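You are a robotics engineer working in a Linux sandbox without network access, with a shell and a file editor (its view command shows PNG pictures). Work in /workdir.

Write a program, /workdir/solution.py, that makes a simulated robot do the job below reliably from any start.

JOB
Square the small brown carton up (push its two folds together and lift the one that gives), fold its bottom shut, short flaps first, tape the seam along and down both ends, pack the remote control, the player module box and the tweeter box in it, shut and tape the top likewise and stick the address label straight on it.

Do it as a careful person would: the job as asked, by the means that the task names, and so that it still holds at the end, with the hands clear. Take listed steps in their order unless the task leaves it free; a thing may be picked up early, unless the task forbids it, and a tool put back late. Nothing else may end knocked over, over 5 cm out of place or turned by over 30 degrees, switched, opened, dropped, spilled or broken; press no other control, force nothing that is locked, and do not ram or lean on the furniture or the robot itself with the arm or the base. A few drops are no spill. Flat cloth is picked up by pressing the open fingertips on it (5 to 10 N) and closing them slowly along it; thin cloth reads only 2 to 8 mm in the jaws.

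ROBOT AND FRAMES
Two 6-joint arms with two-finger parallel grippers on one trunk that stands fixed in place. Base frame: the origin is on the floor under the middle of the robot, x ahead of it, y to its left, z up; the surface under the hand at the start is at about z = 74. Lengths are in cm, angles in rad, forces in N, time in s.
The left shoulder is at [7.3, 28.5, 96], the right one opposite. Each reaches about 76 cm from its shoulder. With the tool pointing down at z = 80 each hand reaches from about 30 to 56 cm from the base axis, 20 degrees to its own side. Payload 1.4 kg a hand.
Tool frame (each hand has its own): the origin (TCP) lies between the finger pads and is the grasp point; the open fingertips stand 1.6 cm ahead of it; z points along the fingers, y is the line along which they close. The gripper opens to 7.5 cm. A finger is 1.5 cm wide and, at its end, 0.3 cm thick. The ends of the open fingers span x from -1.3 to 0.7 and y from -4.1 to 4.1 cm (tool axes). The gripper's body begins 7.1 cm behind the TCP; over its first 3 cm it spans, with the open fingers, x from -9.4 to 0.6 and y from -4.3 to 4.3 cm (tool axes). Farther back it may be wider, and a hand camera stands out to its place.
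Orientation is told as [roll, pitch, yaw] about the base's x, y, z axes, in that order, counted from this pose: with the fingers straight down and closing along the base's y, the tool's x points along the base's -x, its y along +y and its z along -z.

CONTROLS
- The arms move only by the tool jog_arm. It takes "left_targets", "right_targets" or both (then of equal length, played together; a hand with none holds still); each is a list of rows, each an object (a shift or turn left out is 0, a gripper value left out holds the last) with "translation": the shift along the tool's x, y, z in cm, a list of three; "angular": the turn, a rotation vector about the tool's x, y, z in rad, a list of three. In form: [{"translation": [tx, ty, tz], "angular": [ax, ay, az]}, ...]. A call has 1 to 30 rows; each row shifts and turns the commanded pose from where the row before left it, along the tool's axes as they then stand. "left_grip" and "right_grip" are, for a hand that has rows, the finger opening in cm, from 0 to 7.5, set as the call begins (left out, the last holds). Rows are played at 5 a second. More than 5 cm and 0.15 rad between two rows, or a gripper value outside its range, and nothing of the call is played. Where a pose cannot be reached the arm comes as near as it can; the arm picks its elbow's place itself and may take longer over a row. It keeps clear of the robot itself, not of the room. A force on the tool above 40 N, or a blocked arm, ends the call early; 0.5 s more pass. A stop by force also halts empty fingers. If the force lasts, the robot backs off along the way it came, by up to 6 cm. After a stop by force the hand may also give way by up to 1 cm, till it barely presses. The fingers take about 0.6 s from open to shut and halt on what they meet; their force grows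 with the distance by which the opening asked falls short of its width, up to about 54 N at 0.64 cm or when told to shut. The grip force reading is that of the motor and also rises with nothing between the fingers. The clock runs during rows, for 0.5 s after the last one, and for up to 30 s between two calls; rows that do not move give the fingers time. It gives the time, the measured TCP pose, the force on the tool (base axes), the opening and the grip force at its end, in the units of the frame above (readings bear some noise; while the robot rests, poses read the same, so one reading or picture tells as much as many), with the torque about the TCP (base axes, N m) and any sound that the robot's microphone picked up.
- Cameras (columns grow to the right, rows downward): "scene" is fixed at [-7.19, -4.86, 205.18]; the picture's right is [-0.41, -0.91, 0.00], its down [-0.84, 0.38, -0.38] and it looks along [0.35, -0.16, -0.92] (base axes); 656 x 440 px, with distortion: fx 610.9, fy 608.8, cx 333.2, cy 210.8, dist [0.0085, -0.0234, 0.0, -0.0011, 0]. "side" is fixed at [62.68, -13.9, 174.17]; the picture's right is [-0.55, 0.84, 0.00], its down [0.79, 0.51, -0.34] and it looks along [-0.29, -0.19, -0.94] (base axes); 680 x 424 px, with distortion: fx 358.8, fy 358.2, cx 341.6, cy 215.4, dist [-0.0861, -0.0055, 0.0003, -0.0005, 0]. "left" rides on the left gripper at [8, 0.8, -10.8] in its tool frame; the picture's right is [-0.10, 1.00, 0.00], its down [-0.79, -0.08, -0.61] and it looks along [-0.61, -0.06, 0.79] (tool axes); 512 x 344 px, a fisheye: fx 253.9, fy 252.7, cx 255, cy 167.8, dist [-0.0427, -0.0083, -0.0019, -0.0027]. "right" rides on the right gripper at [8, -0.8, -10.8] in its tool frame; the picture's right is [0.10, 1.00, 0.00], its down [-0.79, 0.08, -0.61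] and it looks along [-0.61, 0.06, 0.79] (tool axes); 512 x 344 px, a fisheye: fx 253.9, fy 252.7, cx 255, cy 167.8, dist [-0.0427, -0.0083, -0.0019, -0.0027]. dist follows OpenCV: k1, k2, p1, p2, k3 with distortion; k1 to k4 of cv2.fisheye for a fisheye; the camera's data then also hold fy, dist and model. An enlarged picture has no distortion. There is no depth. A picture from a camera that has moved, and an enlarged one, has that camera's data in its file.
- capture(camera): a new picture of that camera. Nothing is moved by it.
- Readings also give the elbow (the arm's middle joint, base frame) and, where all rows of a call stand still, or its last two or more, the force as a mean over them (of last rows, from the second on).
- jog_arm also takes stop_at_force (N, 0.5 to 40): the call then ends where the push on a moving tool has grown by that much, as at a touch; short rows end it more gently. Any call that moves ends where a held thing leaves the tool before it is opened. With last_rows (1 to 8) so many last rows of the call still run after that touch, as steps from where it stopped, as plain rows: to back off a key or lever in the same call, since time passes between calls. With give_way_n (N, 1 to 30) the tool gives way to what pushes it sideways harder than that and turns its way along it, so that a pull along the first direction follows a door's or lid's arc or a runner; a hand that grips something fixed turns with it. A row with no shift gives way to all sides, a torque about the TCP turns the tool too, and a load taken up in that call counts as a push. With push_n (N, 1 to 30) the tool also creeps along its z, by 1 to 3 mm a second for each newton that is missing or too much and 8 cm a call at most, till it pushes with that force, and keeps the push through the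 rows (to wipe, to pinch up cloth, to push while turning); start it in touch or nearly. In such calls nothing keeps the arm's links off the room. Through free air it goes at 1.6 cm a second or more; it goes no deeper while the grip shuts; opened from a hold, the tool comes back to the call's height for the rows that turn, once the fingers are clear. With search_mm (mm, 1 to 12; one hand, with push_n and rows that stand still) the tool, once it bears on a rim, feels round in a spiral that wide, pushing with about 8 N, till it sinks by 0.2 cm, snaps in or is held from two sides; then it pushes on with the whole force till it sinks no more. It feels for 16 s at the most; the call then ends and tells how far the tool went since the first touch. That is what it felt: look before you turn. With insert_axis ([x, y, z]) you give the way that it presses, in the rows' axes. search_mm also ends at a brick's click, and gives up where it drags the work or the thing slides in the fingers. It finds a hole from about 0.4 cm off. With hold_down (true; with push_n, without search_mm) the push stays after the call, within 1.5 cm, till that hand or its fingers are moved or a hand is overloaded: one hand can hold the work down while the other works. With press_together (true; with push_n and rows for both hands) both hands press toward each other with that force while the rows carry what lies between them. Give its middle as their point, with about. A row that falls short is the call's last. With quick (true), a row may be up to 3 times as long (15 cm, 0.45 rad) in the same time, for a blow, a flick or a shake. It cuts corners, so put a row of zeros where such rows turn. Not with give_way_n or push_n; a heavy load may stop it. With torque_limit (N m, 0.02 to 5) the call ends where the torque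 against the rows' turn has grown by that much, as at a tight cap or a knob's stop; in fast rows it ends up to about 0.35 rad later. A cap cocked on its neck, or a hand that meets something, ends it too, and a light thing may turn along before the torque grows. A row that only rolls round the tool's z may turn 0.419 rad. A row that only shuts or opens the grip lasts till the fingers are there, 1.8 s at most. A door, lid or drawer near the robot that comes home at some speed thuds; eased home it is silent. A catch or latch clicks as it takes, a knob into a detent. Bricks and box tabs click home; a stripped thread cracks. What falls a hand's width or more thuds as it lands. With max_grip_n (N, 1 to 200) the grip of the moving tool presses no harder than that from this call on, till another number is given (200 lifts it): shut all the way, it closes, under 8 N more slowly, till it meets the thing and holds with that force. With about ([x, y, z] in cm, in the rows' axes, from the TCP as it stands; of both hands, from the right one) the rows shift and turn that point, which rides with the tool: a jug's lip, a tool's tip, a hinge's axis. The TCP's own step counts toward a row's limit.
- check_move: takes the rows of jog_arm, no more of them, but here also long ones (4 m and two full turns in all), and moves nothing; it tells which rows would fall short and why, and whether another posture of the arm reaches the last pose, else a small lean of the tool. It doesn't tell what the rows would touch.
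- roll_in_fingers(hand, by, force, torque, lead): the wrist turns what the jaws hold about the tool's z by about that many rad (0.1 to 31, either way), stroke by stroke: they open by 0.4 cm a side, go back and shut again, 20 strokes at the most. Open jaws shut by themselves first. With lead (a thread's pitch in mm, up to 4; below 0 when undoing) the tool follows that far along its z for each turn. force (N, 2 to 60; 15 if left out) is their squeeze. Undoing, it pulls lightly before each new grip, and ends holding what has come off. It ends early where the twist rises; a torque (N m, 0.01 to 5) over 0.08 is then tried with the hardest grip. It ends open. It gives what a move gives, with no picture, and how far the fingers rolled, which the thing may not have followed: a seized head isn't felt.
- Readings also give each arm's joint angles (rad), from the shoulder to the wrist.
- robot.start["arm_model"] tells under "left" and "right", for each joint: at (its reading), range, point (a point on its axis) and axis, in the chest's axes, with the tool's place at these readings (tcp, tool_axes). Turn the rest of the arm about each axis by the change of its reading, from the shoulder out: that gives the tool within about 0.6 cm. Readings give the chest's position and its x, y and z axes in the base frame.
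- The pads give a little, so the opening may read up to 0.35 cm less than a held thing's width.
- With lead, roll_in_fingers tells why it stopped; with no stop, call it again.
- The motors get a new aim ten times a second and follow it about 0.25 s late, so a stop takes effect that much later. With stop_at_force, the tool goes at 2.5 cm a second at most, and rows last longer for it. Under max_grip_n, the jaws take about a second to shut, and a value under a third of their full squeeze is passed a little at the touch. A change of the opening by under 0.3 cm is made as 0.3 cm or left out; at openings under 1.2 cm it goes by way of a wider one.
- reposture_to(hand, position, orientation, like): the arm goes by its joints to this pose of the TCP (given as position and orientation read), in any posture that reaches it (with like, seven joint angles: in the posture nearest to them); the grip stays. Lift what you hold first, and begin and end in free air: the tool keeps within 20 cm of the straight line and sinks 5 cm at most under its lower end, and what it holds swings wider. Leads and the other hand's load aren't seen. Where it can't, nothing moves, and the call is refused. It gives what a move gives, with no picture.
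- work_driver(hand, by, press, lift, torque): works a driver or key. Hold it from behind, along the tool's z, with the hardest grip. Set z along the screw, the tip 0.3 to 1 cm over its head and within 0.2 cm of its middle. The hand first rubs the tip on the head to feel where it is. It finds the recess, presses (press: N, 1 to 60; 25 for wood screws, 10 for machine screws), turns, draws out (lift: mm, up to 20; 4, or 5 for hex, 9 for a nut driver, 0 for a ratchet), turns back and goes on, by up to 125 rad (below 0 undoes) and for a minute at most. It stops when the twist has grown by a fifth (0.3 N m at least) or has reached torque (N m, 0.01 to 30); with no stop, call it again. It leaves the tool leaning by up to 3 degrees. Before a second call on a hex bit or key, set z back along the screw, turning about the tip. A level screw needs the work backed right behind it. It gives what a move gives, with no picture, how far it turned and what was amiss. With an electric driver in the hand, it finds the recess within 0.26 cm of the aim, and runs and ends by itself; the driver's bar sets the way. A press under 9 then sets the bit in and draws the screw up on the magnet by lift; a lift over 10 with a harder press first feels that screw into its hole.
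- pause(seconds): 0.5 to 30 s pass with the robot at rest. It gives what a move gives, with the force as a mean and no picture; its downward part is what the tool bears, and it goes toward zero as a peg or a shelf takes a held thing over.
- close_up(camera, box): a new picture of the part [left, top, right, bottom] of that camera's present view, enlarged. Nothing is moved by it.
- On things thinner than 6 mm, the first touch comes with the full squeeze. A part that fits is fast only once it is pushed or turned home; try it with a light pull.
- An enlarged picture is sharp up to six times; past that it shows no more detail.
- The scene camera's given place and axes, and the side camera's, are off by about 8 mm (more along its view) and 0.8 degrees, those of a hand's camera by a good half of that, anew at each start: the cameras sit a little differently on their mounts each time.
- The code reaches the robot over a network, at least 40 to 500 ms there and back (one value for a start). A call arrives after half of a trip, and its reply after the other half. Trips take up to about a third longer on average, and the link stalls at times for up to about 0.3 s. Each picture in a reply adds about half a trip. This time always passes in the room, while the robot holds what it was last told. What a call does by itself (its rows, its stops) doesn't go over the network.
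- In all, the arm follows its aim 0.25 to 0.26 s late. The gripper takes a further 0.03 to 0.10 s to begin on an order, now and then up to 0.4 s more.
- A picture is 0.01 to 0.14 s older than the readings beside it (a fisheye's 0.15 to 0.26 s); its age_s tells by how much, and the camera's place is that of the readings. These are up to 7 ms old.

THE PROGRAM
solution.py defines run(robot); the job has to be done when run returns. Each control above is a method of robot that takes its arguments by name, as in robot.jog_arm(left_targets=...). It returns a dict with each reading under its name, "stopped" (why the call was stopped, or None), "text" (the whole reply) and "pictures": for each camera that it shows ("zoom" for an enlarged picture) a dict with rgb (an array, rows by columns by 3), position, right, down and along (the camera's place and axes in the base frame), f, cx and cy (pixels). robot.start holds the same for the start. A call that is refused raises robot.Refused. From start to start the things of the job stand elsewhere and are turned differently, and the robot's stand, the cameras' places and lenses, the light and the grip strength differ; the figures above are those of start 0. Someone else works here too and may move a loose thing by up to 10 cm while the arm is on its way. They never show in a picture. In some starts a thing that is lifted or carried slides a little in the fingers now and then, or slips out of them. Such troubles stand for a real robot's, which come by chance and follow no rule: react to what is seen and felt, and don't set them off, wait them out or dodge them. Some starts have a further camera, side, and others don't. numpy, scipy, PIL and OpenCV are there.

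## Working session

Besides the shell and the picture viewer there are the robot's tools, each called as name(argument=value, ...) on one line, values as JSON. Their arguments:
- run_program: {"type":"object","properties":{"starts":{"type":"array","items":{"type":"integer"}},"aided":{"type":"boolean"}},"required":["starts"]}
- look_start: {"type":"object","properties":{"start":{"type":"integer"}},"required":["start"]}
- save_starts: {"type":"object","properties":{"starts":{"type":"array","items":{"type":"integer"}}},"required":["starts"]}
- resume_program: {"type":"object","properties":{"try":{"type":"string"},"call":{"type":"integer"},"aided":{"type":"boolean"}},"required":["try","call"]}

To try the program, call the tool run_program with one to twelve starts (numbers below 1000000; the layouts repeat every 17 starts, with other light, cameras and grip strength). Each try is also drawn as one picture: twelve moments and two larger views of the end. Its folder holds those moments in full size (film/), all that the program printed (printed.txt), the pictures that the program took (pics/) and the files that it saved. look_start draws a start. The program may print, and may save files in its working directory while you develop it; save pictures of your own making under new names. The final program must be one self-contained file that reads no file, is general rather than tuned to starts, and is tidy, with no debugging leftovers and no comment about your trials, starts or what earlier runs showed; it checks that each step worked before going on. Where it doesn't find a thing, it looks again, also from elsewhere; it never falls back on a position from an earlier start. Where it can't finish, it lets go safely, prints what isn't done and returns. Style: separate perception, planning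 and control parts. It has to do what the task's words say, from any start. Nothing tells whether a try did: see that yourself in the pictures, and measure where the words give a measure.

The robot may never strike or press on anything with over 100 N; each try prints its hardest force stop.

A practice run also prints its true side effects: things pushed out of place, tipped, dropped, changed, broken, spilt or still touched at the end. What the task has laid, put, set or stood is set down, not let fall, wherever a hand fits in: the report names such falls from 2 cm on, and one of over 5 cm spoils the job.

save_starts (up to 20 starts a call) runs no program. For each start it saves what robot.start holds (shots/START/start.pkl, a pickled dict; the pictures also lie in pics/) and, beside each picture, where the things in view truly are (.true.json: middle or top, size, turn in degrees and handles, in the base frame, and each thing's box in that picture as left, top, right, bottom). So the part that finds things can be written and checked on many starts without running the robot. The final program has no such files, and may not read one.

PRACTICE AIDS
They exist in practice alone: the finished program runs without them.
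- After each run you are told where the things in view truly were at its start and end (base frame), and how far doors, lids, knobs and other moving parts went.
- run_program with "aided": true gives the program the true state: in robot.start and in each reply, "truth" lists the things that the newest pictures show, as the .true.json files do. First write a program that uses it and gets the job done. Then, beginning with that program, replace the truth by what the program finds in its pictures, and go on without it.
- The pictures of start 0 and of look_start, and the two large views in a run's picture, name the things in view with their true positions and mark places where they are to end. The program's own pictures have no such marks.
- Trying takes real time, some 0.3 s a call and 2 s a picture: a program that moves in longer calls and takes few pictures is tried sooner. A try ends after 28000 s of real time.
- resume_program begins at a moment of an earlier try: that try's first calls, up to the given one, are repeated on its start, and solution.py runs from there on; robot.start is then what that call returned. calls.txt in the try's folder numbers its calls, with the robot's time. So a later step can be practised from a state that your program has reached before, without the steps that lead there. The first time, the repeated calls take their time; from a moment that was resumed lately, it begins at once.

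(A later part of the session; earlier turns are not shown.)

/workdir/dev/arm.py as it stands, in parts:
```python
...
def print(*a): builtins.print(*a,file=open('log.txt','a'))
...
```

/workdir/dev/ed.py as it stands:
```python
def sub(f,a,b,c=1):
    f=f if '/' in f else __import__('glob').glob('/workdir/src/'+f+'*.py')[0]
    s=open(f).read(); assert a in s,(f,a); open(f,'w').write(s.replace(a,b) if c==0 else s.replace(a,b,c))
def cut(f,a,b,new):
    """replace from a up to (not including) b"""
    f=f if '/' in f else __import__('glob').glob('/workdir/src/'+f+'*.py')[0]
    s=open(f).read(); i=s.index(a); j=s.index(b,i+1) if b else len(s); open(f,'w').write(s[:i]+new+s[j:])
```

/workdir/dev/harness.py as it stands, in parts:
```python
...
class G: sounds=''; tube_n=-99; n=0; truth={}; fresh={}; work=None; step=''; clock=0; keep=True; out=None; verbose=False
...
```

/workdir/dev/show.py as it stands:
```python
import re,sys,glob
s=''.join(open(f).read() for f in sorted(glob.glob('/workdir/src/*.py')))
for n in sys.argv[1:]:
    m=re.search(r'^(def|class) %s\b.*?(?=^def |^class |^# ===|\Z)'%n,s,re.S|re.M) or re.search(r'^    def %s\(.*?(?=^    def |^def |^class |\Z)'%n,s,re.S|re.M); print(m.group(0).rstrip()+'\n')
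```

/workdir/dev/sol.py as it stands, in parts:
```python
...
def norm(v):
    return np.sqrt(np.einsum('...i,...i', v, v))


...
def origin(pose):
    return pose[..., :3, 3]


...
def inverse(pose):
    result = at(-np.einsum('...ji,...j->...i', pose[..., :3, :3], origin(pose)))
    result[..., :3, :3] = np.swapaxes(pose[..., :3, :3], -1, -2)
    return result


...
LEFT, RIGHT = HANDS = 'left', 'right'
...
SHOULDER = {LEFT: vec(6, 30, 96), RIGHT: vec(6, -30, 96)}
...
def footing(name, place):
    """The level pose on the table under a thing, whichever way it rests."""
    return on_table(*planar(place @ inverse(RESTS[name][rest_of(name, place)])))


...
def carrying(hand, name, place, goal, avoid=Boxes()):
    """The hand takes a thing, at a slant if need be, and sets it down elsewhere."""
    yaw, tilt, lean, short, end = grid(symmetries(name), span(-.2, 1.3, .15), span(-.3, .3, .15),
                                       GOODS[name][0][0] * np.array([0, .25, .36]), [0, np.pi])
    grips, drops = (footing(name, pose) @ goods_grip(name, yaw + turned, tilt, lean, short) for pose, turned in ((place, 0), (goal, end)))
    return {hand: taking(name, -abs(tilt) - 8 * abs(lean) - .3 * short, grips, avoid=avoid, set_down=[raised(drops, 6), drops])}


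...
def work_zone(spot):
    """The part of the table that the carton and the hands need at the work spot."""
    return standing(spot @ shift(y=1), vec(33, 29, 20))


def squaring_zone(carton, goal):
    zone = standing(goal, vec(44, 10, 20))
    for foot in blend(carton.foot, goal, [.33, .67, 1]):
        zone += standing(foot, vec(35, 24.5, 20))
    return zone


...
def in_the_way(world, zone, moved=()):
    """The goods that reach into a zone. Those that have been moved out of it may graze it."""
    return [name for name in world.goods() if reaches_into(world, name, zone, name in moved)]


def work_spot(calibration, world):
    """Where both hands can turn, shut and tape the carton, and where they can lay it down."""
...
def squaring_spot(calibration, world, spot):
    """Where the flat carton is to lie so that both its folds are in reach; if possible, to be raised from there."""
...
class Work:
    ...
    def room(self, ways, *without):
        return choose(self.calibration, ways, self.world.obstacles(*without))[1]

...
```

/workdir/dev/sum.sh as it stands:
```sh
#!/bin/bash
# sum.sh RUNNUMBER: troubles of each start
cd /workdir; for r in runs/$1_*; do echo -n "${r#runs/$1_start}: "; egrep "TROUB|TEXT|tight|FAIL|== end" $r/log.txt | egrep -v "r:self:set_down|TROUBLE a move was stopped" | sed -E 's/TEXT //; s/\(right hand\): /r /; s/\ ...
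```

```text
truly, at the start (base frame, cm): small brown carton middle [28.5, 2.3, 74.2], turned -72.0 degrees; remote control middle [39.7, 21.6, 74.9], turned -40.0 degrees; small brown carton inside top [24.5, 1.0, 81.3], turned -72.0 degrees; player module box middle [23.8, 25.6, 75.4], turned 112.0 degrees; tweeter box middle [32.1, 33.9, 75.8], turned -91.0 degrees; address label middle [44.6, 37.2, 81.5], turned -62.0 degrees; small brown carton left wall middle [27.6, 5.2, 74.8], turned to 2.0 degrees (shut 90.0, open 0.0); small brown carton left bottom flap middle [20.0, 2.7, 74.8], turned to 0.0 degrees (shut 90.0, open 0.0); small brown carton front bottom flap middle [20.5, -0.3, 74.2], turned to 0.0 degrees (shut 90.0, open 0.0); label feeder middle [47.5, 38.8, 77.7], turned -62.0 degrees; small brown carton back wall middle [32.9, -11.0, 75.1], turned to 178.0 degrees (shut 90.0, open 0.0); small brown carton left top flap middle [35.2, 7.7, 74.8], turned to 0.0 degrees (shut 90.0, open 0.0); small brown carton front top flap middle [36.5, 4.9, 74.2], turned to 0.0 degrees (shut 90.0, open 0.0); small brown carton back bottom flap middle [24.9, -13.6, 75.1], turned to 0.0 degrees (shut 90.0, open 0.0); small brown carton back top flap middle [40.9, -8.3, 75.1], turned to 0.0 degrees (shut 90.0, open 0.0); carton leaflet middle [66.4, -3.6, 87.3], turned -80.0 degrees
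truly, at the end (base frame, cm): small brown carton middle [47.3, -15.8, 79.0], turned -92.0 degrees; address label middle [36.2, -15.6, 84.0], turned 178.0 degrees; small brown carton back top flap middle [36.5, -15.6, 83.8], turned to 90.3 degrees (shut 90.0, open 0.0); small brown carton right top flap middle [39.9, -22.2, 83.4], turned to 90.0 degrees (shut 90.0, open 0.0); small brown carton front top flap middle [43.8, -15.7, 83.8], turned to 90.3 degrees (shut 90.0, open 0.0); small brown carton back wall middle [33.0, -15.4, 79.0], turned to 90.4 degrees (shut 90.0, open 0.0); small brown carton left top flap middle [40.4, -9.0, 83.4], turned to 90.0 degrees (shut 90.0, open 0.0); small brown carton right wall middle [39.8, -25.8, 79.0], turned to 89.6 degrees (shut 90.0, open 0.0); small brown carton left wall middle [40.4, -5.4, 79.0], turned to 89.6 degrees (shut 90.0, open 0.0); red tape gun middle [41.2, -51.6, 76.9], turned 29.0 degrees; carton leaflet middle [66.4, -3.6, 87.3], turned -80.0 degrees; label feeder middle [47.5, 38.8, 77.7], turned -62.0 degrees
truly, parts that move: small brown carton left wall turns from 90 (shut) to 0 (open) degrees: 2 at the start, 2 to 135 on the way, 89.6 at the end; small brown carton left bottom flap turns from 90 (shut) to 0 (open) degrees: 0 at the start, 0 to 126.1 on the way, 89.7 at the end; small brown carton front bottom flap turns from 90 (shut) to 0 (open) degrees: 0 at the start, 0 to 90.3 on the way, 90 at the end; small brown carton back wall turns from 90 (shut) to 0 (open) degrees: 178 at the start, 45 to 178 on the way, 90.4 at the end; small brown carton left top flap turns from 90 (shut) to 0 (open) degrees: 0 at the start, 0 to 115.8 on the way, 90 at the end; small brown carton front top flap turns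 from 90 (shut) to 0 (open) degrees: 0 at the start, -1.6 to 90.3 on the way, 90.3 at the end; small brown carton back bottom flap turns from 90 (shut) to 0 (open) degrees: 0 at the start, -13.1 to 90.4 on the way, 90 at the end; small brown carton back top flap turns from 90 (shut) to 0 (open) degrees: 0 at the start, -11.4 to 90.4 on the way, 90.3 at the end

start 316: the program ran to its end; ended at 1665 s after 945 calls; force stops 1, the hardest at 40 N; side effects: none; picture: runs/083_start316/film.png
truly, at the start (base frame, cm): remote control middle [37.9, -3.1, 74.9], turned -157.0 degrees; small brown carton inside top [30.7, -19.4, 81.3], turned -132.0 degrees; player module box middle [41.9, 11.6, 75.4], turned -128.0 degrees; tweeter box middle [58.4, 5.3, 75.8], turned 177.0 degrees; address label middle [67.4, -4.8, 81.5], turned -148.0 degrees; small brown carton left wall middle [35.8, -19.9, 74.8], turned to 2.0 degrees (shut 90.0, open 0.0); small brown carton left bottom flap middle [29.9, -14.6, 74.8], turned to 0.0 degrees (shut 90.0, open 0.0); small brown carton front bottom flap middle [27.6, -16.6, 74.2], turned to 0.0 degrees (shut 90.0, open 0.0); small brown carton left top flap middle [41.8, -25.3, 74.8], turned to 0.0 degrees (shut 90.0, open 0.0); small brown carton front top flap middle [40.0, -27.8, 74.2], turned to 0.0 degrees (shut 90.0, open 0.0); small brown carton back wall middle [24.5, -32.6, 75.1], turned to 178.0 degrees (shut 90.0, open 0.0); small brown carton back bottom flap middle [18.2, -27.0, 75.1], turned to 0.0 degrees (shut 90.0, open 0.0); small brown carton back top flap middle [30.7, -38.2, 75.1], turned to 0.0 degrees (shut 90.0, open 0.0); carton leaflet middle [58.6, -45.5, 87.3], turned -125.0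 degrees
truly, at the end (base frame, cm): small brown carton middle [47.5, -13.9, 79.0], turned -91.0 degrees; address label middle [43.4, -13.9, 84.0], turned 179.0 degrees; small brown carton back top flap middle [36.7, -13.8, 83.8], turned to 90.3 degrees (shut 90.0, open 0.0); small brown carton right top flap middle [40.1, -20.4, 83.4], turned to 90.0 degrees (shut 90.0, open 0.0); small brown carton front top flap middle [43.9, -13.8, 83.8], turned to 90.3 degrees (shut 90.0, open 0.0); small brown carton back wall middle [33.1, -13.7, 79.0], turned to 90.5 degrees (shut 90.0, open 0.0); small brown carton left top flap middle [40.4, -7.2, 83.4], turned to 90.0 degrees (shut 90.0, open 0.0); small brown carton right wall middle [40.1, -24.0, 79.0], turned to 89.5 degrees (shut 90.0, open 0.0); small brown carton left wall middle [40.4, -3.6, 79.0], turned to 89.5 degrees (shut 90.0, open 0.0); carton leaflet middle [58.6, -45.5, 87.3], turned -125.0 degrees
truly, parts that move: small brown carton left wall turns from 90 (shut) to 0 (open) degrees: 2 at the start, 2 to 135 on the way, 89.5 at the end; small brown carton left bottom flap turns from 90 (shut) to 0 (open) degrees: 0 at the start, 0 to 127.7 on the way, 89.7 at the end; small brown carton front bottom flap turns from 90 (shut) to 0 (open) degrees: 0 at the start, -0.9 to 90.3 on the way, 90 at the end; small brown carton left top flap turns from 90 (shut) to 0 (open) degrees: 0 at the start, 0 to 120 on the way, 90 at the end; small brown carton front top flap turns from 90 (shut) to 0 (open) degrees: 0 at the start, -0.3 to 90.4 on the way, 90.3 at the end; small brown carton back wall turns from 90 (shut) to 0 (open) degrees: 178 at the start, 45 to 178 on the way, 90.5 at the end; small brown carton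 back bottom flap turns from 90 (shut) to 0 (open) degrees: 0 at the start, -11.8 to 90.4 on the way, 90 at the end; small brown carton back top flap turns from 90 (shut) to 0 (open) degrees: 0 at the start, -12.5 to 90.4 on the way, 90.3 at the end

start 317: the program ran to its end; ended at 1559 s after 1086 calls; force stops 0; side effects: none; picture: runs/083_start317/film.png
truly, at the start (base frame, cm): remote control middle [55.8, -10.2, 74.9], turned 41.0 degrees; small brown carton inside top [30.2, -15.6, 81.3], turned -138.0 degrees; player module box middle [39.9, -0.5, 75.4], turned 134.0 degrees; tweeter box middle [55.5, 10.3, 75.8], turned -46.0 degrees; address label middle [63.5, -2.1, 81.5], turned -119.0 degrees; small brown carton left bottom flap middle [29.8, -10.8, 74.8], turned to 0.0 degrees (shut 90.0, open 0.0); small brown carton left wall middle [35.2, -16.7, 74.8], turned to 2.0 degrees (shut 90.0, open 0.0); small brown carton front bottom flap middle [27.4, -12.5, 74.2], turned to 0.0 degrees (shut 90.0, open 0.0); small brown carton back wall middle [22.7, -28.2, 75.1], turned to 178.0 degrees (shut 90.0, open 0.0); small brown carton back bottom flap middle [17.0, -22.0, 75.1], turned to 0.0 degrees (shut 90.0, open 0.0); small brown carton left top flap middle [40.6, -22.6, 74.8], turned to 0.0 degrees (shut 90.0, open 0.0); small brown carton front top flap middle [38.7, -24.9, 74.2], turned to 0.0 degrees (shut 90.0, open 0.0); small brown carton back top flap middle [28.3, -34.4, 75.1], turned to 0.0 degrees (shut 90.0, open 0.0); label feeder middle [66.3, -3.7, 77.7], turned -119.0 degrees
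truly, at the end (base frame, cm): small brown carton middle [47.0, -13.9, 79.0], turned -92.0 degrees; address label middle [36.3, -13.3, 84.0], turned 180.0 degrees; small brown carton back top flap middle [36.2, -13.6, 83.8], turned to 90.3 degrees (shut 90.0, open 0.0); small brown carton right top flap middle [39.6, -20.3, 83.4], turned to 90.0 degrees (shut 90.0, open 0.0); small brown carton front top flap middle [43.4, -13.7, 83.8], turned to 90.3 degrees (shut 90.0, open 0.0); small brown carton back wall middle [32.6, -13.4, 79.0], turned to 90.4 degrees (shut 90.0, open 0.0); small brown carton left top flap middle [40.1, -7.0, 83.4], turned to 90.0 degrees (shut 90.0, open 0.0); small brown carton right wall middle [39.5, -23.8, 79.0], turned to 89.6 degrees (shut 90.0, open 0.0); small brown carton left wall middle [40.2, -3.5, 79.0], turned to 89.6 degrees (shut 90.0, open 0.0)
truly, parts that move: small brown carton left bottom flap turns from 90 (shut) to 0 (open) degrees: 0 at the start, 0 to 123.5 on the way, 89.7 at the end; small brown carton left wall turns from 90 (shut) to 0 (open) degrees: 2 at the start, 2 to 135 on the way, 89.6 at the end; small brown carton front bottom flap turns from 90 (shut) to 0 (open) degrees: 0 at the start, -0.7 to 90.4 on the way, 90 at the end; small brown carton back wall turns from 90 (shut) to 0 (open) degrees: 178 at the start, 45 to 178 on the way, 90.4 at the end; small brown carton back bottom flap turns from 90 (shut) to 0 (open) degrees: 0 at the start, -11.7 to 90.4 on the way, 90 at the end; small brown carton left top flap turns from 90 (shut) to 0 (open) degrees: 0 at the start, 0 to 120.5 on the way, 90 at the end; small brown carton front top flap turns from 90 (shut) to 0 (open) degrees: 0 at the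 start, -0.5 to 90.4 on the way, 90.3 at the end; small brown carton back top flap turns from 90 (shut) to 0 (open) degrees: 0 at the start, -13.1 to 90.4 on the way, 90.3 at the end

start 318: the program ran to its end; ended at 1463 s after 987 calls; force stops 1, the hardest at 40 N; side effects: none; picture: runs/083_start318/film.png
truly, at the start (base frame, cm): remote control middle [46.0, 34.4, 74.9], turned -169.0 degrees; small brown carton inside top [45.6, 2.7, 81.3], turned -110.0 degrees; player module box middle [35.8, 23.0, 75.4], turned 163.0 degrees; tweeter box middle [35.4, 35.7, 75.8], turned 145.0 degrees; address label middle [55.7, 22.3, 81.5], turned -79.0 degrees; small brown carton back bottom flap middle [37.0, -9.1, 75.1], turned to 0.0 degrees (shut 90.0, open 0.0); small brown carton front bottom flap middle [41.7, 4.1, 74.2], turned to 0.0 degrees (shut 90.0, open 0.0); small brown carton left bottom flap middle [43.1, 6.8, 74.8], turned to 0.0 degrees (shut 90.0, open 0.0); small brown carton back wall middle [44.9, -11.9, 75.1], turned to 178.0 degrees (shut 90.0, open 0.0); small brown carton left wall middle [50.6, 4.1, 74.8], turned to 2.0 degrees (shut 90.0, open 0.0); label feeder middle [58.9, 22.9, 77.7], turned -79.0 degrees; small brown carton back top flap middle [52.8, -14.7, 75.1], turned to 0.0 degrees (shut 90.0, open 0.0); small brown carton front top flap middle [57.5, -1.5, 74.2], turned to 0.0 degrees (shut 90.0, open 0.0); small brown carton left top flap middle [58.2, 1.4, 74.8], turned to 0.0 degrees (shut 90.0, open 0.0); red tape gun middle [39.8, -39.8, 76.9], turned 7.0 degrees
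truly, at the end (base frame, cm): small brown carton middle [47.2, -16.2, 79.0], turned -93.0 degrees; address label middle [36.8, -15.3, 84.0], turned 178.0 degrees; small brown carton back top flap middle [36.4, -15.8, 83.8], turned to 90.3 degrees (shut 90.0, open 0.0); small brown carton right top flap middle [39.7, -22.5, 83.4], turned to 90.0 degrees (shut 90.0, open 0.0); small brown carton front top flap middle [43.6, -16.0, 83.8], turned to 90.3 degrees (shut 90.0, open 0.0); small brown carton back wall middle [32.8, -15.7, 79.0], turned to 90.8 degrees (shut 90.0, open 0.0); small brown carton left top flap middle [40.4, -9.3, 83.4], turned to 90.0 degrees (shut 90.0, open 0.0); small brown carton right wall middle [39.5, -26.1, 79.0], turned to 89.2 degrees (shut 90.0, open 0.0); small brown carton left wall middle [40.5, -5.8, 79.0], turned to 89.2 degrees (shut 90.0, open 0.0); red tape gun middle [36.1, -46.8, 76.9], turned 17.0 degrees
truly, parts that move: small brown carton back bottom flap turns from 90 (shut) to 0 (open) degrees: 0 at the start, -12 to 90.4 on the way, 90 at the end; small brown carton front bottom flap turns from 90 (shut) to 0 (open) degrees: 0 at the start, -0.5 to 90.3 on the way, 90 at the end; small brown carton left bottom flap turns from 90 (shut) to 0 (open) degrees: 0 at the start, 0 to 129.9 on the way, 89.7 at the end; small brown carton back wall turns from 90 (shut) to 0 (open) degrees: 178 at the start, 45 to 178 on the way, 90.8 at the end; small brown carton left wall turns from 90 (shut) to 0 (open) degrees: 2 at the start, 2 to 135 on the way, 89.2 at the end; small brown carton back top flap turns from 90 (shut) to 0 (open) degrees: 0 at the start, -11.5 to 90.4 on the way, 90.3 at the end; small brown carton front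 top flap turns from 90 (shut) to 0 (open) degrees: 0 at the start, -2.5 to 90.3 on the way, 90.3 at the end; small brown carton left top flap turns from 90 (shut) to 0 (open) degrees: 0 at the start, 0 to 117.9 on the way, 90 at the end

start 319: the program ran to its end; ended at 1590 s after 990 calls; force stops 1, the hardest at 40 N; side effects: none; picture: runs/083_start319/film.png
truly, at the start (base frame, cm): small brown carton middle [42.7, -22.1, 74.2], turned -116.0 degrees; remote control middle [49.3, -3.3, 74.9], turned 35.0 degrees; small brown carton inside top [38.9, -20.3, 81.3], turned -116.0 degrees; player module box middle [54.9, 6.9, 75.4], turned 176.0 degrees; tweeter box middle [67.2, 10.1, 75.8], turned -76.0 degrees; address label middle [70.3, -0.8, 81.5], turned -118.0 degrees; small brown carton front bottom flap middle [35.2, -18.5, 74.2], turned to 0.0 degrees (shut 90.0, open 0.0); small brown carton left bottom flap middle [36.8, -15.9, 74.8], turned to 0.0 degrees (shut 90.0, open 0.0); small brown carton back bottom flap middle [29.1, -31.1, 75.1], turned to 0.0 degrees (shut 90.0, open 0.0); small brown carton left wall middle [44.0, -19.4, 74.8], turned to 2.0 degrees (shut 90.0, open 0.0); small brown carton back wall middle [36.6, -34.7, 75.1], turned to 178.0 degrees (shut 90.0, open 0.0); small brown carton left top flap middle [51.2, -22.9, 74.8], turned to 0.0 degrees (shut 90.0, open 0.0); small brown carton front top flap middle [50.3, -25.8, 74.2], turned to 0.0 degrees (shut 90.0, open 0.0); small brown carton back top flap middle [44.2, -38.4, 75.1], turned to 0.0 degrees (shut 90.0, open 0.0); red tape gun middle [17.7, -51.4, 76.9], turned -17.0 degrees; carton leaflet middle [52.1, -55.2, 87.3], turned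 -125.0 degrees
truly, at the end (base frame, cm): small brown carton middle [47.1, -18.3, 79.0], turned -95.0 degrees; address label middle [36.4, -17.1, 84.0], turned 177.0 degrees; small brown carton back top flap middle [36.4, -17.3, 83.8], turned to 90.3 degrees (shut 90.0, open 0.0); small brown carton right top flap middle [39.3, -24.2, 83.4], turned to 90.0 degrees (shut 90.0, open 0.0); small brown carton front top flap middle [43.6, -17.9, 83.8], turned to 90.3 degrees (shut 90.0, open 0.0); small brown carton back wall middle [32.8, -17.0, 79.0], turned to 90.3 degrees (shut 90.0, open 0.0); small brown carton left top flap middle [40.6, -11.0, 83.4], turned to 90.0 degrees (shut 90.0, open 0.0); small brown carton right wall middle [39.0, -27.8, 79.0], turned to 89.7 degrees (shut 90.0, open 0.0); small brown carton left wall middle [40.9, -7.5, 79.0], turned to 89.7 degrees (shut 90.0, open 0.0); red tape gun middle [18.6, -50.4, 76.9], turned 12.0 degrees; carton leaflet middle [52.1, -55.2, 87.3], turned -125.0 degrees
truly, parts that move: small brown carton front bottom flap turns from 90 (shut) to 0 (open) degrees: 0 at the start, -0.2 to 90.4 on the way, 90 at the end; small brown carton left bottom flap turns from 90 (shut) to 0 (open) degrees: 0 at the start, 0 to 130.5 on the way, 89.7 at the end; small brown carton back bottom flap turns from 90 (shut) to 0 (open) degrees: 0 at the start, -12 to 90.4 on the way, 90 at the end; small brown carton left wall turns from 90 (shut) to 0 (open) degrees: 2 at the start, 2 to 135 on the way, 89.7 at the end; small brown carton back wall turns from 90 (shut) to 0 (open) degrees: 178 at the start, 45 to 178 on the way, 90.3 at the end; small brown carton left top flap turns from 90 (shut) to 0 (open) degrees: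 0 at the start, 0 to 118 on the way, 90 at the end; small brown carton front top flap turns from 90 (shut) to 0 (open) degrees: 0 at the start, -1.8 to 90.4 on the way, 90.3 at the end; small brown carton back top flap turns from 90 (shut) to 0 (open) degrees: 0 at the start, -7.5 to 90.4 on the way, 90.3 at the end

start 321: the program ran to its end; ended at 1591 s after 1010 calls; force stops 0; side effects: none; picture: runs/083_start321/film.png
truly, at the start (base frame, cm): small brown carton middle [25.0, -25.4, 74.2], turned -127.0 degrees; remote control middle [37.1, -13.5, 74.9], turned -136.0 degrees; small brown carton inside top [21.7, -22.8, 81.3], turned -127.0 degrees; player module box middle [29.7, -3.7, 75.4], turned -137.0 degrees; tweeter box middle [42.3, -5.2, 75.8], turned -125.0 degrees; address label middle [49.8, -10.9, 81.5], turned -142.0 degrees; small brown carton left top flap middle [33.2, -27.8, 74.8], turned to 0.0 degrees (shut 90.0, open 0.0); small brown carton front top flap middle [31.7, -30.4, 74.2], turned to 0.0 degrees (shut 90.0, open 0.0); small brown carton left wall middle [26.8, -23.0, 74.8], turned to 2.0 degrees (shut 90.0, open 0.0); small brown carton back top flap middle [23.3, -41.6, 75.1], turned to 0.0 degrees (shut 90.0, open 0.0); small brown carton back wall middle [16.6, -36.6, 75.1], turned to 178.0 degrees (shut 90.0, open 0.0); small brown carton left bottom flap middle [20.5, -18.2, 74.8], turned to 0.0 degrees (shut 90.0, open 0.0); small brown carton front bottom flap middle [18.3, -20.3, 74.2], turned to 0.0 degrees (shut 90.0, open 0.0); small brown carton back bottom flap middle [9.9, -31.5, 75.1], turned to 0.0 degrees (shut 90.0, open 0.0); carton leaflet middle [31.6, -58.6, 87.3],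 turned -139.0 degrees; label feeder middle [51.8, -13.5, 77.7], turned -142.0 degrees
truly, at the end (base frame, cm): small brown carton middle [41.4, -24.5, 79.0], turned -95.0 degrees; address label middle [31.0, -23.6, 84.0], turned 177.0 degrees; small brown carton back top flap middle [30.6, -23.7, 83.8], turned to 90.3 degrees (shut 90.0, open 0.0); small brown carton right top flap middle [33.6, -30.5, 83.4], turned to 90.0 degrees (shut 90.0, open 0.0); small brown carton back wall middle [27.1, -23.4, 79.0], turned to 90.9 degrees (shut 90.0, open 0.0); small brown carton front top flap middle [37.8, -24.2, 83.8], turned to 90.3 degrees (shut 90.0, open 0.0); small brown carton left top flap middle [34.8, -17.4, 83.4], turned to 90.0 degrees (shut 90.0, open 0.0); small brown carton right wall middle [33.4, -34.1, 79.0], turned to 89.1 degrees (shut 90.0, open 0.0); small brown carton left wall middle [35.1, -13.8, 79.0], turned to 89.1 degrees (shut 90.0, open 0.0); carton leaflet middle [31.6, -58.6, 87.3], turned -139.0 degrees; red tape gun middle [-2.8, -51.1, 76.9], turned 1.0 degrees; label feeder middle [51.8, -13.5, 77.7], turned -142.0 degrees
truly, parts that move: small brown carton left top flap turns from 90 (shut) to 0 (open) degrees: 0 at the start, -0.5 to 118.9 on the way, 90 at the end; small brown carton front top flap turns from 90 (shut) to 0 (open) degrees: 0 at the start, -0.9 to 90.4 on the way, 90.3 at the end; small brown carton left wall turns from 90 (shut) to 0 (open) degrees: 2 at the start, 2 to 135 on the way, 89.1 at the end; small brown carton back top flap turns from 90 (shut) to 0 (open) degrees: 0 at the start, -10.4 to 90.4 on the way, 90.3 at the end; small brown carton back wall turns from 90 (shut) to 0 (open) degrees: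 178 at the start, 45 to 178 on the way, 90.9 at the end; small brown carton left bottom flap turns from 90 (shut) to 0 (open) degrees: 0 at the start, 0 to 131 on the way, 89.7 at the end; small brown carton front bottom flap turns from 90 (shut) to 0 (open) degrees: 0 at the start, -0.5 to 90.4 on the way, 90 at the end; small brown carton back bottom flap turns from 90 (shut) to 0 (open) degrees: 0 at the start, -6.2 to 90.4 on the way, 90 at the end
```

```bash
cd /workdir; dev/sum.sh 083 | cut -c1-700; grep -n "remo" runs/083_start313/log.txt | cut -c1-170 | head -50
```

```text
300: 494 TROUBLE the hands have no room at the remote control pack:3260 pick_up:2772 approach:2525;1006 == end t=1347 cpu=194;
301: 472 tight pack1 remot leave 0.17 l:reach:ready0@0;969 == end t=1428 cpu=236;
305: 122 stop 7 r 40 N;957 == end t=1646 cpu=220;
312: 47 stop 7 r SLIP;431 heard: thud / stop 11 r SLIP;1012 == end t=1717 cpu=240;
313: 50 tight room remot lift -0.31 l:obst:set_down4@11;65 tight room remot leave -0.35 l:reach:ready0@0;487 tight pack1 remot lift 0.12 l:obst:lower1@8;507 tight pack1 remot lift -0.51 l:self:lower1@30;530 tight pack1 remot lift 0.01 l:obst:lower1@30;554 tight pack1 remot lift -0.43 l:self:lower1@30;570 stop 5 l SLIP;612 tight pack1 playe lift 0.11 l:obst:lower1@8;634 TROUBLE the hands have no room at the remote control pack:3259 set_aside:2819 pick_up:2772 appro;650 tight pack1 remot lift -1.25 r:obst:ready0@31;661 right: meets the other arm; short by 0.5 cm;662 right: meets the other arm; short by 1.1 cm;663 right: meets the other arm; short by 1.8 cm;664 right: meets the other arm; short
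314: 108 tight square carto lift -0.09 r:obst:lower1@34;524 the right forearm leant on something, up to 4 N;937 == end t=1791 cpu=229;
315: 388 stop 10 r SLIP;632 stop 1 l SLIP;848 tight seal3 carto leave 0.16 r:obst:set_down3@14;1024 == end t=1357 cpu=233;
316: 131 stop 5 r 40 N;945 == end t=1662 cpu=198;
317: 1086 == end t=1558 cpu=216;
318: 82 stop 6 l 40 N;719 tight seal3 carto fold -0.28 r:other:fold6@0/6:1.4;987 == end t=1461 cpu=226;
319: 137 stop 5 r 40 N;624 stop 5 r SLIP;990 == end t=1587 cpu=209;
321: 445 tight up2 carto lower -0.02 pair/swept;1010 == end t=1589 cpu=298;
4:50 siding remo l [49 -17] [69 -9] 6s
5:50 tight room remot lift -0.31 l:obst:set_down4@11
6:64 held remo [-0 0] 0.00 [-0.1 -1 2.1]
7:65 held remo [-0 0] 0.00 [-0.1 -1 2.1]
8:65 tight room remot leave -0.35 l:reach:ready0@0
9:67 held remo [-0 0] 0.00 [0.2 -1.6 2.4]
27:487 siding remo l [70 -8] [25 -6] 0s
28:487 tight pack1 remot lift 0.12 l:obst:lower1@8
29:492 see remot [0.7 -0.4 -0.8]
30:507 see remot L rest0 [0.5 -0.2 -0.8]
31:507 tight pack1 remot lift -0.51 l:self:lower1@30
32:512 see remot [0.7 -0.4 -0.6]
33:530 see remot L rest0 [-1 1.1 3.6]
34:530 tight pack1 remot lift 0.01 l:obst:lower1@30
35:554 see remot L rest0 [0.5 -0.3 1]
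36:554 tight pack1 remot lift -0.43 l:self:lower1@30
37:559 see remot [0.8 -0.4 0.3]
40:577 see remot rL rest0 [-0.3 -0.4 6.6]
41:588 siding remo l [70 -6] [25 -6] 0s
44:634 see remot L moved3 rest0 [-2.2 2.2 -1.7]
45:634 TROUBLE the hands have no room at the remote control pack:3259 set_aside:2819 pick_up:2772 approach:2525
46:640 see remot r moved3 [0.1 -0.1 1.7]
47:650 siding remo r [72 -4] [-3 -72] 0s
48:650 tight pack1 remot lift -1.25 r:obst:ready0@31
49:655 see remot None
55:680 siding remo r [72 -5] [-3 -72] 0s
56:680 tight pack1 remot lift -1.36 r:obst:ready0@31
57:685 see remot None
```

View /workdir/runs/083_start313/film.png

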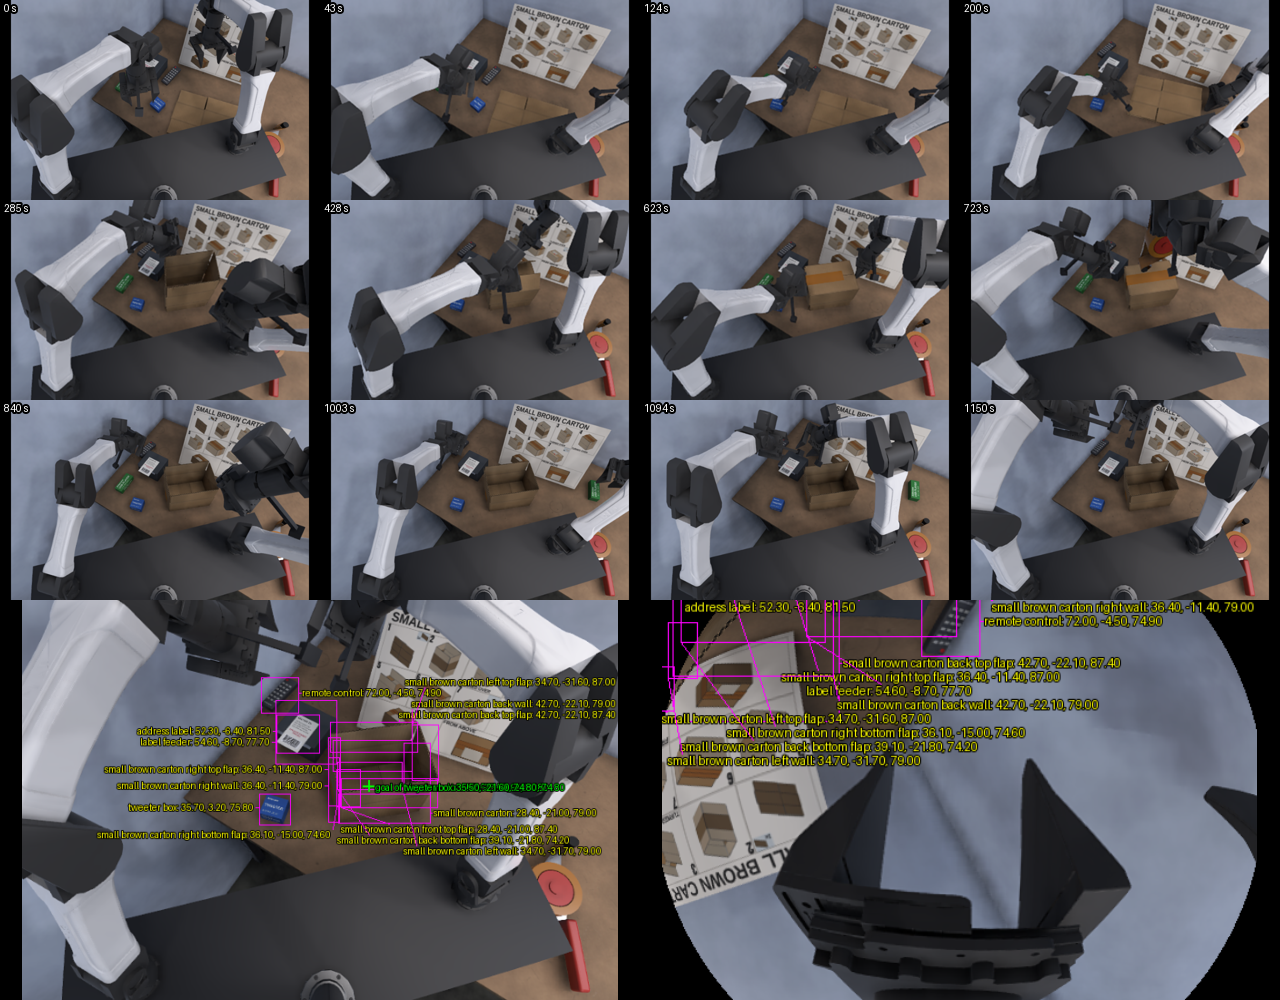

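```bash
cd /workdir && head -14 runs/083_start313/log.txt | cut -c1-140; for r in 081_start211 078_start92 078_start75; do grep -h siding runs/$r/log.txt | tr '\n' ';'; echo; done; python3 dev/show.py siding best_place set_aside pick_up pack grasping carrying taking goods_grip
```

```text
0 == survey t=0 cpu=1
29 == room t=44 cpu=11
31 siding twee l [33 -7] [36 3] 0s
50 siding remo l [49 -17] [69 -9] 6s
50 tight room remot lift -0.31 l:obst:set_down4@11
64 held remo [-0 0] 0.00 [-0.1 -1 2.1]
65 held remo [-0 0] 0.00 [-0.1 -1 2.1]
65 tight room remot leave -0.35 l:reach:ready0@0
67 held remo [-0 0] 0.00 [0.2 -1.6 2.4]
92 displace [2.6 -0.2 0] 0.00
92 displace [1.4 -0.6 0] 0.00
98 == square t=186 cpu=60
119 judge 0.33 0.34 0.39 [0.2 -0.4 0.7]
124 fit leriscsi 0.39 [0.1 -0.3 1.2] sh38
31 siding twee l [33 -7] [36 3] 0s;49 siding remo r [49 -18] [24 -66] 1s;574 siding play r [50 7] [-7 -70] 0s;
31 siding twee l [33 -6] [36 3] 0s;49 siding remo l [49 -18] [42 15] 0s;652 siding remo r [42 14] [27 -68] 0s;725 siding play r [49 8] [27 -68] 0s;
31 siding twee l [33 -6] [36 3] 0s;48 siding remo l [49 -17] [42 15] 0s;488 siding remo r [41 14] [-7 -70] 0s;582 siding play r [49 8] [-5 -70] 0s;
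def siding(calibration, world, name, zone, taker):
    """A hand that can move a thing out of a zone, and a place for it; with a taker, one for that hand to grasp it at."""
    place, obstacles = world.places[name], world.obstacles(name)
    rooms = {hand: choose(calibration, carrying(hand, name, place, place), obstacles)[1] for hand in HANDS}
    hands = [hand for hand in HANDS if rooms[hand] >= min(max(rooms.values()), 1)]

    def plans(choice):
        if taker:
            yield grasping(choice[1], taker, name)
        yield carrying(choice[0], name, place, choice[1])

    def handy(hand):
        return calibration.arm(hand).solve(goals[:, None] @ packing_grip(name, symmetries(name)))[1].max(1) > (.5 if taker else 1.5)

    step = 2 if taker else 3
    goals = on_table(*grid(span(-9, 69, step), span(-78, 42, step), span(0, 2.6, .52)))
    rims = passing(bulk(name, place).rim_points(), footing(name, place), [goals])
    room = np.minimum(np.minimum((obstacles + TRUNK).gap(rims), world.inset(rims) + .5), zone.gap(rims) + 1.5).min(1)
    fits = (room > 2) & (handy(taker) if taker else True)
    goals, middles = goals[fits], origin(goals[fits])
    likings = (.5 * np.minimum(room[fits], 6) + .2 * np.minimum((TRUNK + bulk(GUN, world.places[GUN])).gap(middles), 15)
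               - .01 * distance(place, goals)[0])
    likings = np.concatenate([likings + handy(hand) - .1 * abs(norm((middles - SHOULDER[hand])[:, :2]) - 40) for hand in hands])
    return best_place(calibration, list(product(hands, goals)), likings, plans, obstacles, min(max(rooms.values()), ENOUGH))

def best_place(calibration, candidates, likings, plans, obstacles, enough=ENOUGH, most=500):
    """The candidate with the best sum of its liking and of the least room that the plans for it leave.

    Where a plan is a list, the best of these ways counts.
    """
    best = -np.inf, None, None
    for number in np.argsort(-likings)[:most]:
        room, untried = enough, plans(candidates[number])
        while worth(room) + likings[number] > best[0] + .15 and (plan := next(untried, None)):
            room = min(room, max(choose(calibration, ways, obstacles)[1] for ways in (plan if isinstance(plan, list) else [plan])))
        if worth(room) + likings[number] > best[0] + .15:
            best = worth(room) + likings[number], candidates[number], room
    if best[1] is None or best[2] < -1.5:
        raise Trouble('there is no place with enough room')
    return best[1]

def set_aside(work, name, zone=Boxes(), taker=None):
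    hand, goal = siding(work.calibration, work.world, name, zone, taker)
    stages = pick_up(work, hand, name, lambda place: carrying(hand, name, place, goal))
    landing = stages['set_down'][hand][-1].pose @ work.arms.loads[hand].pose
    put_down(work, hand, goal @ turn(Z, np.pi * (landing[:3, 0] @ goal[:3, 0] < 0)) @ RESTS[name][rest_of(name, landing)])

def pick_up(work, hand, name, plan, busy=False):
    """Take a thing by a plan, whose stages are returned. If it slides in the fingers, it is taken anew.

    Fingers that are held up a second time stand on the table. Those that close on nothing go deeper next time.
    """
    arms, places, blocked, deeper = work.arms, work.world.places, [], 0.
    for _ in range(4):
        stages = work.approach(name, lambda place: shunning(plan(place), blocked), busy=busy)
        expected, opening, tool = places[name], arms.opening(hand), stages['lower'][hand][-1].pose
        arms.move({hand: [raised(tool, -deeper)]}, .25)
        short = arms.miss(hand)[2]
        work.glance(name, 0)
        if short - deeper > (2 if blocked else .8):
            blocked.append(tool)
        elif distance(expected, places[name])[0] < 1.3:
            if short > .8:
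                arms.move({hand: [raised(arms.aims[hand].pose, arms.miss(hand)[2])]}, .25)
            width = arms.shut(GUN_GRIP if name == GUN else GOODS_GRIP, hand)
            deeper += .6 * (width < .5)
            expected = places[name] = as_felt(name, expected, tool, width)
            held = inverse(tool) @ expected
            arms.loads[hand] = load_of(name, held, width)
            if arms.holds(hand):
                work.world.held.add(name)
                work.world.lost.discard(name)
                work.play(stages, lift=.4)
                if not has_slid(work.regard(hand), held):
                    return stages
                put_down(work, hand, expected, busy)
                continue
            work.release(hand, places[name], opening)
        work.play(stages, ready=1)
        work.review()
        work.glance('carton')
        work.world.lost.add(name)
        work.look(name, stay=busy)
    raise Trouble(f'the {name} cannot be picked up')

def pack(work, name):
    arms, world = work.arms, work.world
    world.carton = read_flaps(world, work.judge())
    centre(work)
    for flaps in (LONG_FLAPS, SHORT_FLAPS):
        spread(work, flaps)
    if not work.glance(name) and is_packed(work, name):
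        del world.places[name]
        return
    work.look(name)
    bring(work, packing_spot(work.calibration, world, name))
    stows = {hand: work.room(stowing(world.carton, hand, name), 'carton') for hand in HANDS}
    grasps = {hand: work.room(grasping(world.places[name], hand, name), *GOODS) for hand in HANDS}
    hand = max(HANDS, key=lambda hand: (min(stows[hand], .5), grasps[hand]))
    if grasps[hand] < .3:
        set_aside(work, name, taker=hand)
    pick_up(work, hand, name, partial(grasping, hand=hand, name=name))
    held = arms.loads[hand].pose
    stages = work.approach('carton', partial(stowing, hand=hand, name=name))
    if has_slid(work.regard(hand), held):
        raise Trouble(f'the {name} slides in the fingers')
    if not arms.lower(hand, stages['lower'][hand]) or not arms.holds(hand):
        arms.move({hand: [raised(arms.pose(hand), 2), *stages['ready'][hand]]}, .4)
        raise Trouble(f'the {name} does not go into the carton')
    work.play(stages, set_down=.3)
    world.lost.add(name)
    work.release(hand, world.carton.foot, arms.opening(hand) + 1.6)
    work.play(stages, leave=.5)
    if not is_packed(work, name):
        raise Trouble(f'the {name} does not show in the carton')
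    del world.places[name]

def grasping(place, hand, name):
    """The hand takes a thing to pack it."""
    return {hand: taking(name, 0, footing(name, place) @ packing_grip(name, symmetries(name)))}

def carrying(hand, name, place, goal, avoid=Boxes()):
    """The hand takes a thing, at a slant if need be, and sets it down elsewhere."""
    yaw, tilt, lean, short, end = grid(symmetries(name), span(-.2, 1.3, .15), span(-.3, .3, .15),
                                       GOODS[name][0][0] * np.array([0, .25, .36]), [0, np.pi])
    grips, drops = (footing(name, pose) @ goods_grip(name, yaw + turned, tilt, lean, short) for pose, turned in ((place, 0), (goal, end)))
    return {hand: taking(name, -abs(tilt) - 8 * abs(lean) - .3 * short, grips, avoid=avoid, set_down=[raised(drops, 6), drops])}


# How far across the carton and how high in it each thing goes, in the order of packing.
BERTHS = {'remote control': vec(0, 2.9, .6), 'player module box': vec(0, -1.7, 1.), 'tweeter box': vec(0, 2.7, 2.2)}

def taking(name, liking, grips, **more):
    return Ways(min(GOODS[name][0][1] + 2.4, WIDE_OPEN), liking, slack=np.minimum(FINGER_SLACK, 2) + .5,
                ready=[raised(grips, 3) @ shift(z=-4)], lower=[grips], lift=[raised(grips, 4) @ shift(z=-2)], **more)

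def goods_grip(name, yaw=0., tilt=0., lean=0., short=0.):
    """The tool's pose, in the frame of a thing's foot, that holds it across its width, so far short of its middle."""
    return turn(Z, yaw) @ touch(vec(-short, 0, max(GOODS[name][0][2] - 1.9, .2) + 2 * abs(lean)), Z, posture(0, tilt, lean), TIP * Z)
```

```bash
cd /workdir && ls runs/083_start313 | tr '\n' ' '; cat > tmp/sd.py <<'EOF'
"""replay make_room's sidings for every saved survey: place, reach distance, room"""
import sys,glob; sys.path.insert(0,'/workdir/dev')
from harness import *
import harness
G.out=sys.stdout
only=[int(a) for a in sys.argv[1:]]
rows=[]
for f in sorted(glob.glob('/workdir/runs/0[78]*/state_room.pkl'))[::-1]:
    s=int(f.split('start')[1].split('/')[0]); L=s%17
    if only and L not in only or f.split('/')[-2]<'073': continue
    n,w,t=pickle.load(open(f,'rb')); W=w.world; G.work=w
    c='/workdir/tmp/spots_%s.pkl'%f.split('/')[-2]
    if not os.path.exists(c):
        spot,bed=work_spot(w.calibration,W); pickle.dump((spot,squaring_spot(w.calibration,W,spot)),open(c,'wb'))
    spot,goal=pickle.load(open(c,'rb'))
    zone,moved=squaring_zone(W.carton,goal)+work_zone(spot),[]; out=[]; worst=9
    while cr:=in_the_way(W,zone,moved):
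        name=min(cr,key=lambda name: norm(origin(W.places[name])-SHOULDER[LEFT])); moved.append(name); t=time.process_time()
        p=W.places[name]; rooms=[w.room(carrying(h,name,p,p),name) for h in HANDS]
        h,g=harness._sid(w.calibration,W,name,zone,None); r=w.room(carrying(h,name,p,g),name); worst=min(worst,r)
        out.append(f'{name[:3]}({rooms[0]:.1f},{rooms[1]:.1f}){h[0]}[{origin(g)[0]:.0f},{origin(g)[1]:.0f}]d{norm((origin(g)-SHOULDER[h])[:2]):.0f} r{r:.1f} {time.process_time()-t:.0f}s')
        if norm((origin(g)-SHOULDER[h])[:2])>52: worst=0
        W.places[name]=g@inverse(footing(name,p))@p
    if only or worst<.8: print(L,s,'; '.join(out))
EOF
time python3 tmp/sd.py 7
```

```text
calls.txt checks.pkl film film.png fits.pkl held.pkl hist.pkl log.txt obs.pkl pics printed.txt solution.py state_about1.pkl state_fail.pkl state_pack1.pkl state_room.pkl state_seal1.pkl state_seal2.pkl state_square.pkl state_survey.pkl state_up1.pkl state_up2.pkl truth.pkl 7 313 twe(3.0,3.0)l[36,3]d40 r3.0 1s; rem(1.2,0.7)l[69,-9]d74 r-0.5 9s
7 211 twe(3.0,3.0)l[36,3]d40 r3.0 1s; rem(1.3,0.9)l[42,15]d39 r0.9 0s
7 92 twe(3.0,3.0)l[36,3]d40 r3.0 1s; rem(1.4,0.8)l[42,15]d39 r1.0 1s
7 75 twe(3.0,3.0)l[36,3]d40 r3.0 1s; rem(1.3,0.9)l[42,15]d39 r0.9 0s
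7 75 twe(3.0,3.0)l[36,3]d40 r3.0 1s; rem(1.1,0.7)l[42,15]d39 r0.8 0s
7 58 twe(3.0,3.0)l[36,3]d40 r3.0 1s; rem(1.3,0.7)l[42,15]d39 r0.7 0s
7 58 twe(3.0,3.0)l[36,3]d40 r3.0 1s; rem(1.3,0.7)l[42,15]d39 r1.0 0s
7 24 twe(3.0,3.0)l[36,3]d40 r3.0 1s; rem(1.4,0.8)l[69,-9]d74 r-0.5 9s
real	5m29.679s
user	6m33.099s
sys	0m9.320s
```

```bash
cd /workdir && python3 - <<'EOF'
import sys; sys.path.insert(0,'dev')
from ed import *
sub('/workdir/tmp/sd.py',"""    if not os.path.exists(c):
        spot,bed=work_spot(w.calibration,W); pickle.dump((spot,squaring_spot(w.calibration,W,spot)),open(c,'wb'))
    spot,goal=pickle.load(open(c,'rb'))
""","""    spot,goal=pickle.load(open(c,'rb')) if os.path.exists(c) else (LAY[L][0].spot,LAY[L][1])
""")
sub('/workdir/tmp/sd.py',"rows=[]","LAY=pickle.load(open('/workdir/tmp/layouts.pkl','rb'))")
EOF
(time python3 tmp/sd.py) 2>&1 | sort -n | cut -c1-200 > tmp/sd_before.txt; cat tmp/sd_before.txt
```

```text
real	1m12.783s
sys	0m1.492s
user	1m26.191s
5 73 twe(2.6,3.0)r[6,-75]d45 r3.0 1s; rem(2.8,1.6)l[57,18]d52 r2.5 1s
6 312 rem(-1.2,0.6)r[-9,-66]d39 r0.6 0s
6 57 rem(-1.7,0.7)r[-9,-66]d39 r0.7 0s
6 74 rem(-1.0,0.8)r[-3,-69]d40 r0.8 0s
7 24 twe(3.0,3.0)l[36,3]d40 r3.0 1s; rem(1.4,0.8)l[69,-9]d74 r-0.5 8s
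7 313 twe(3.0,3.0)l[36,3]d40 r3.0 1s; rem(1.2,0.7)l[69,-9]d74 r-0.5 9s
7 58 twe(3.0,3.0)l[36,3]d40 r3.0 1s; rem(1.3,0.7)l[42,15]d39 r0.7 0s
14 65 pla(3.0,2.6)r[-9,-69]d42 r1.9 0s; rem(3.0,2.9)r[30,-51]d32 r2.9 0s; twe(1.2,2.9)r[30,-78]d54 r2.9 1s
```

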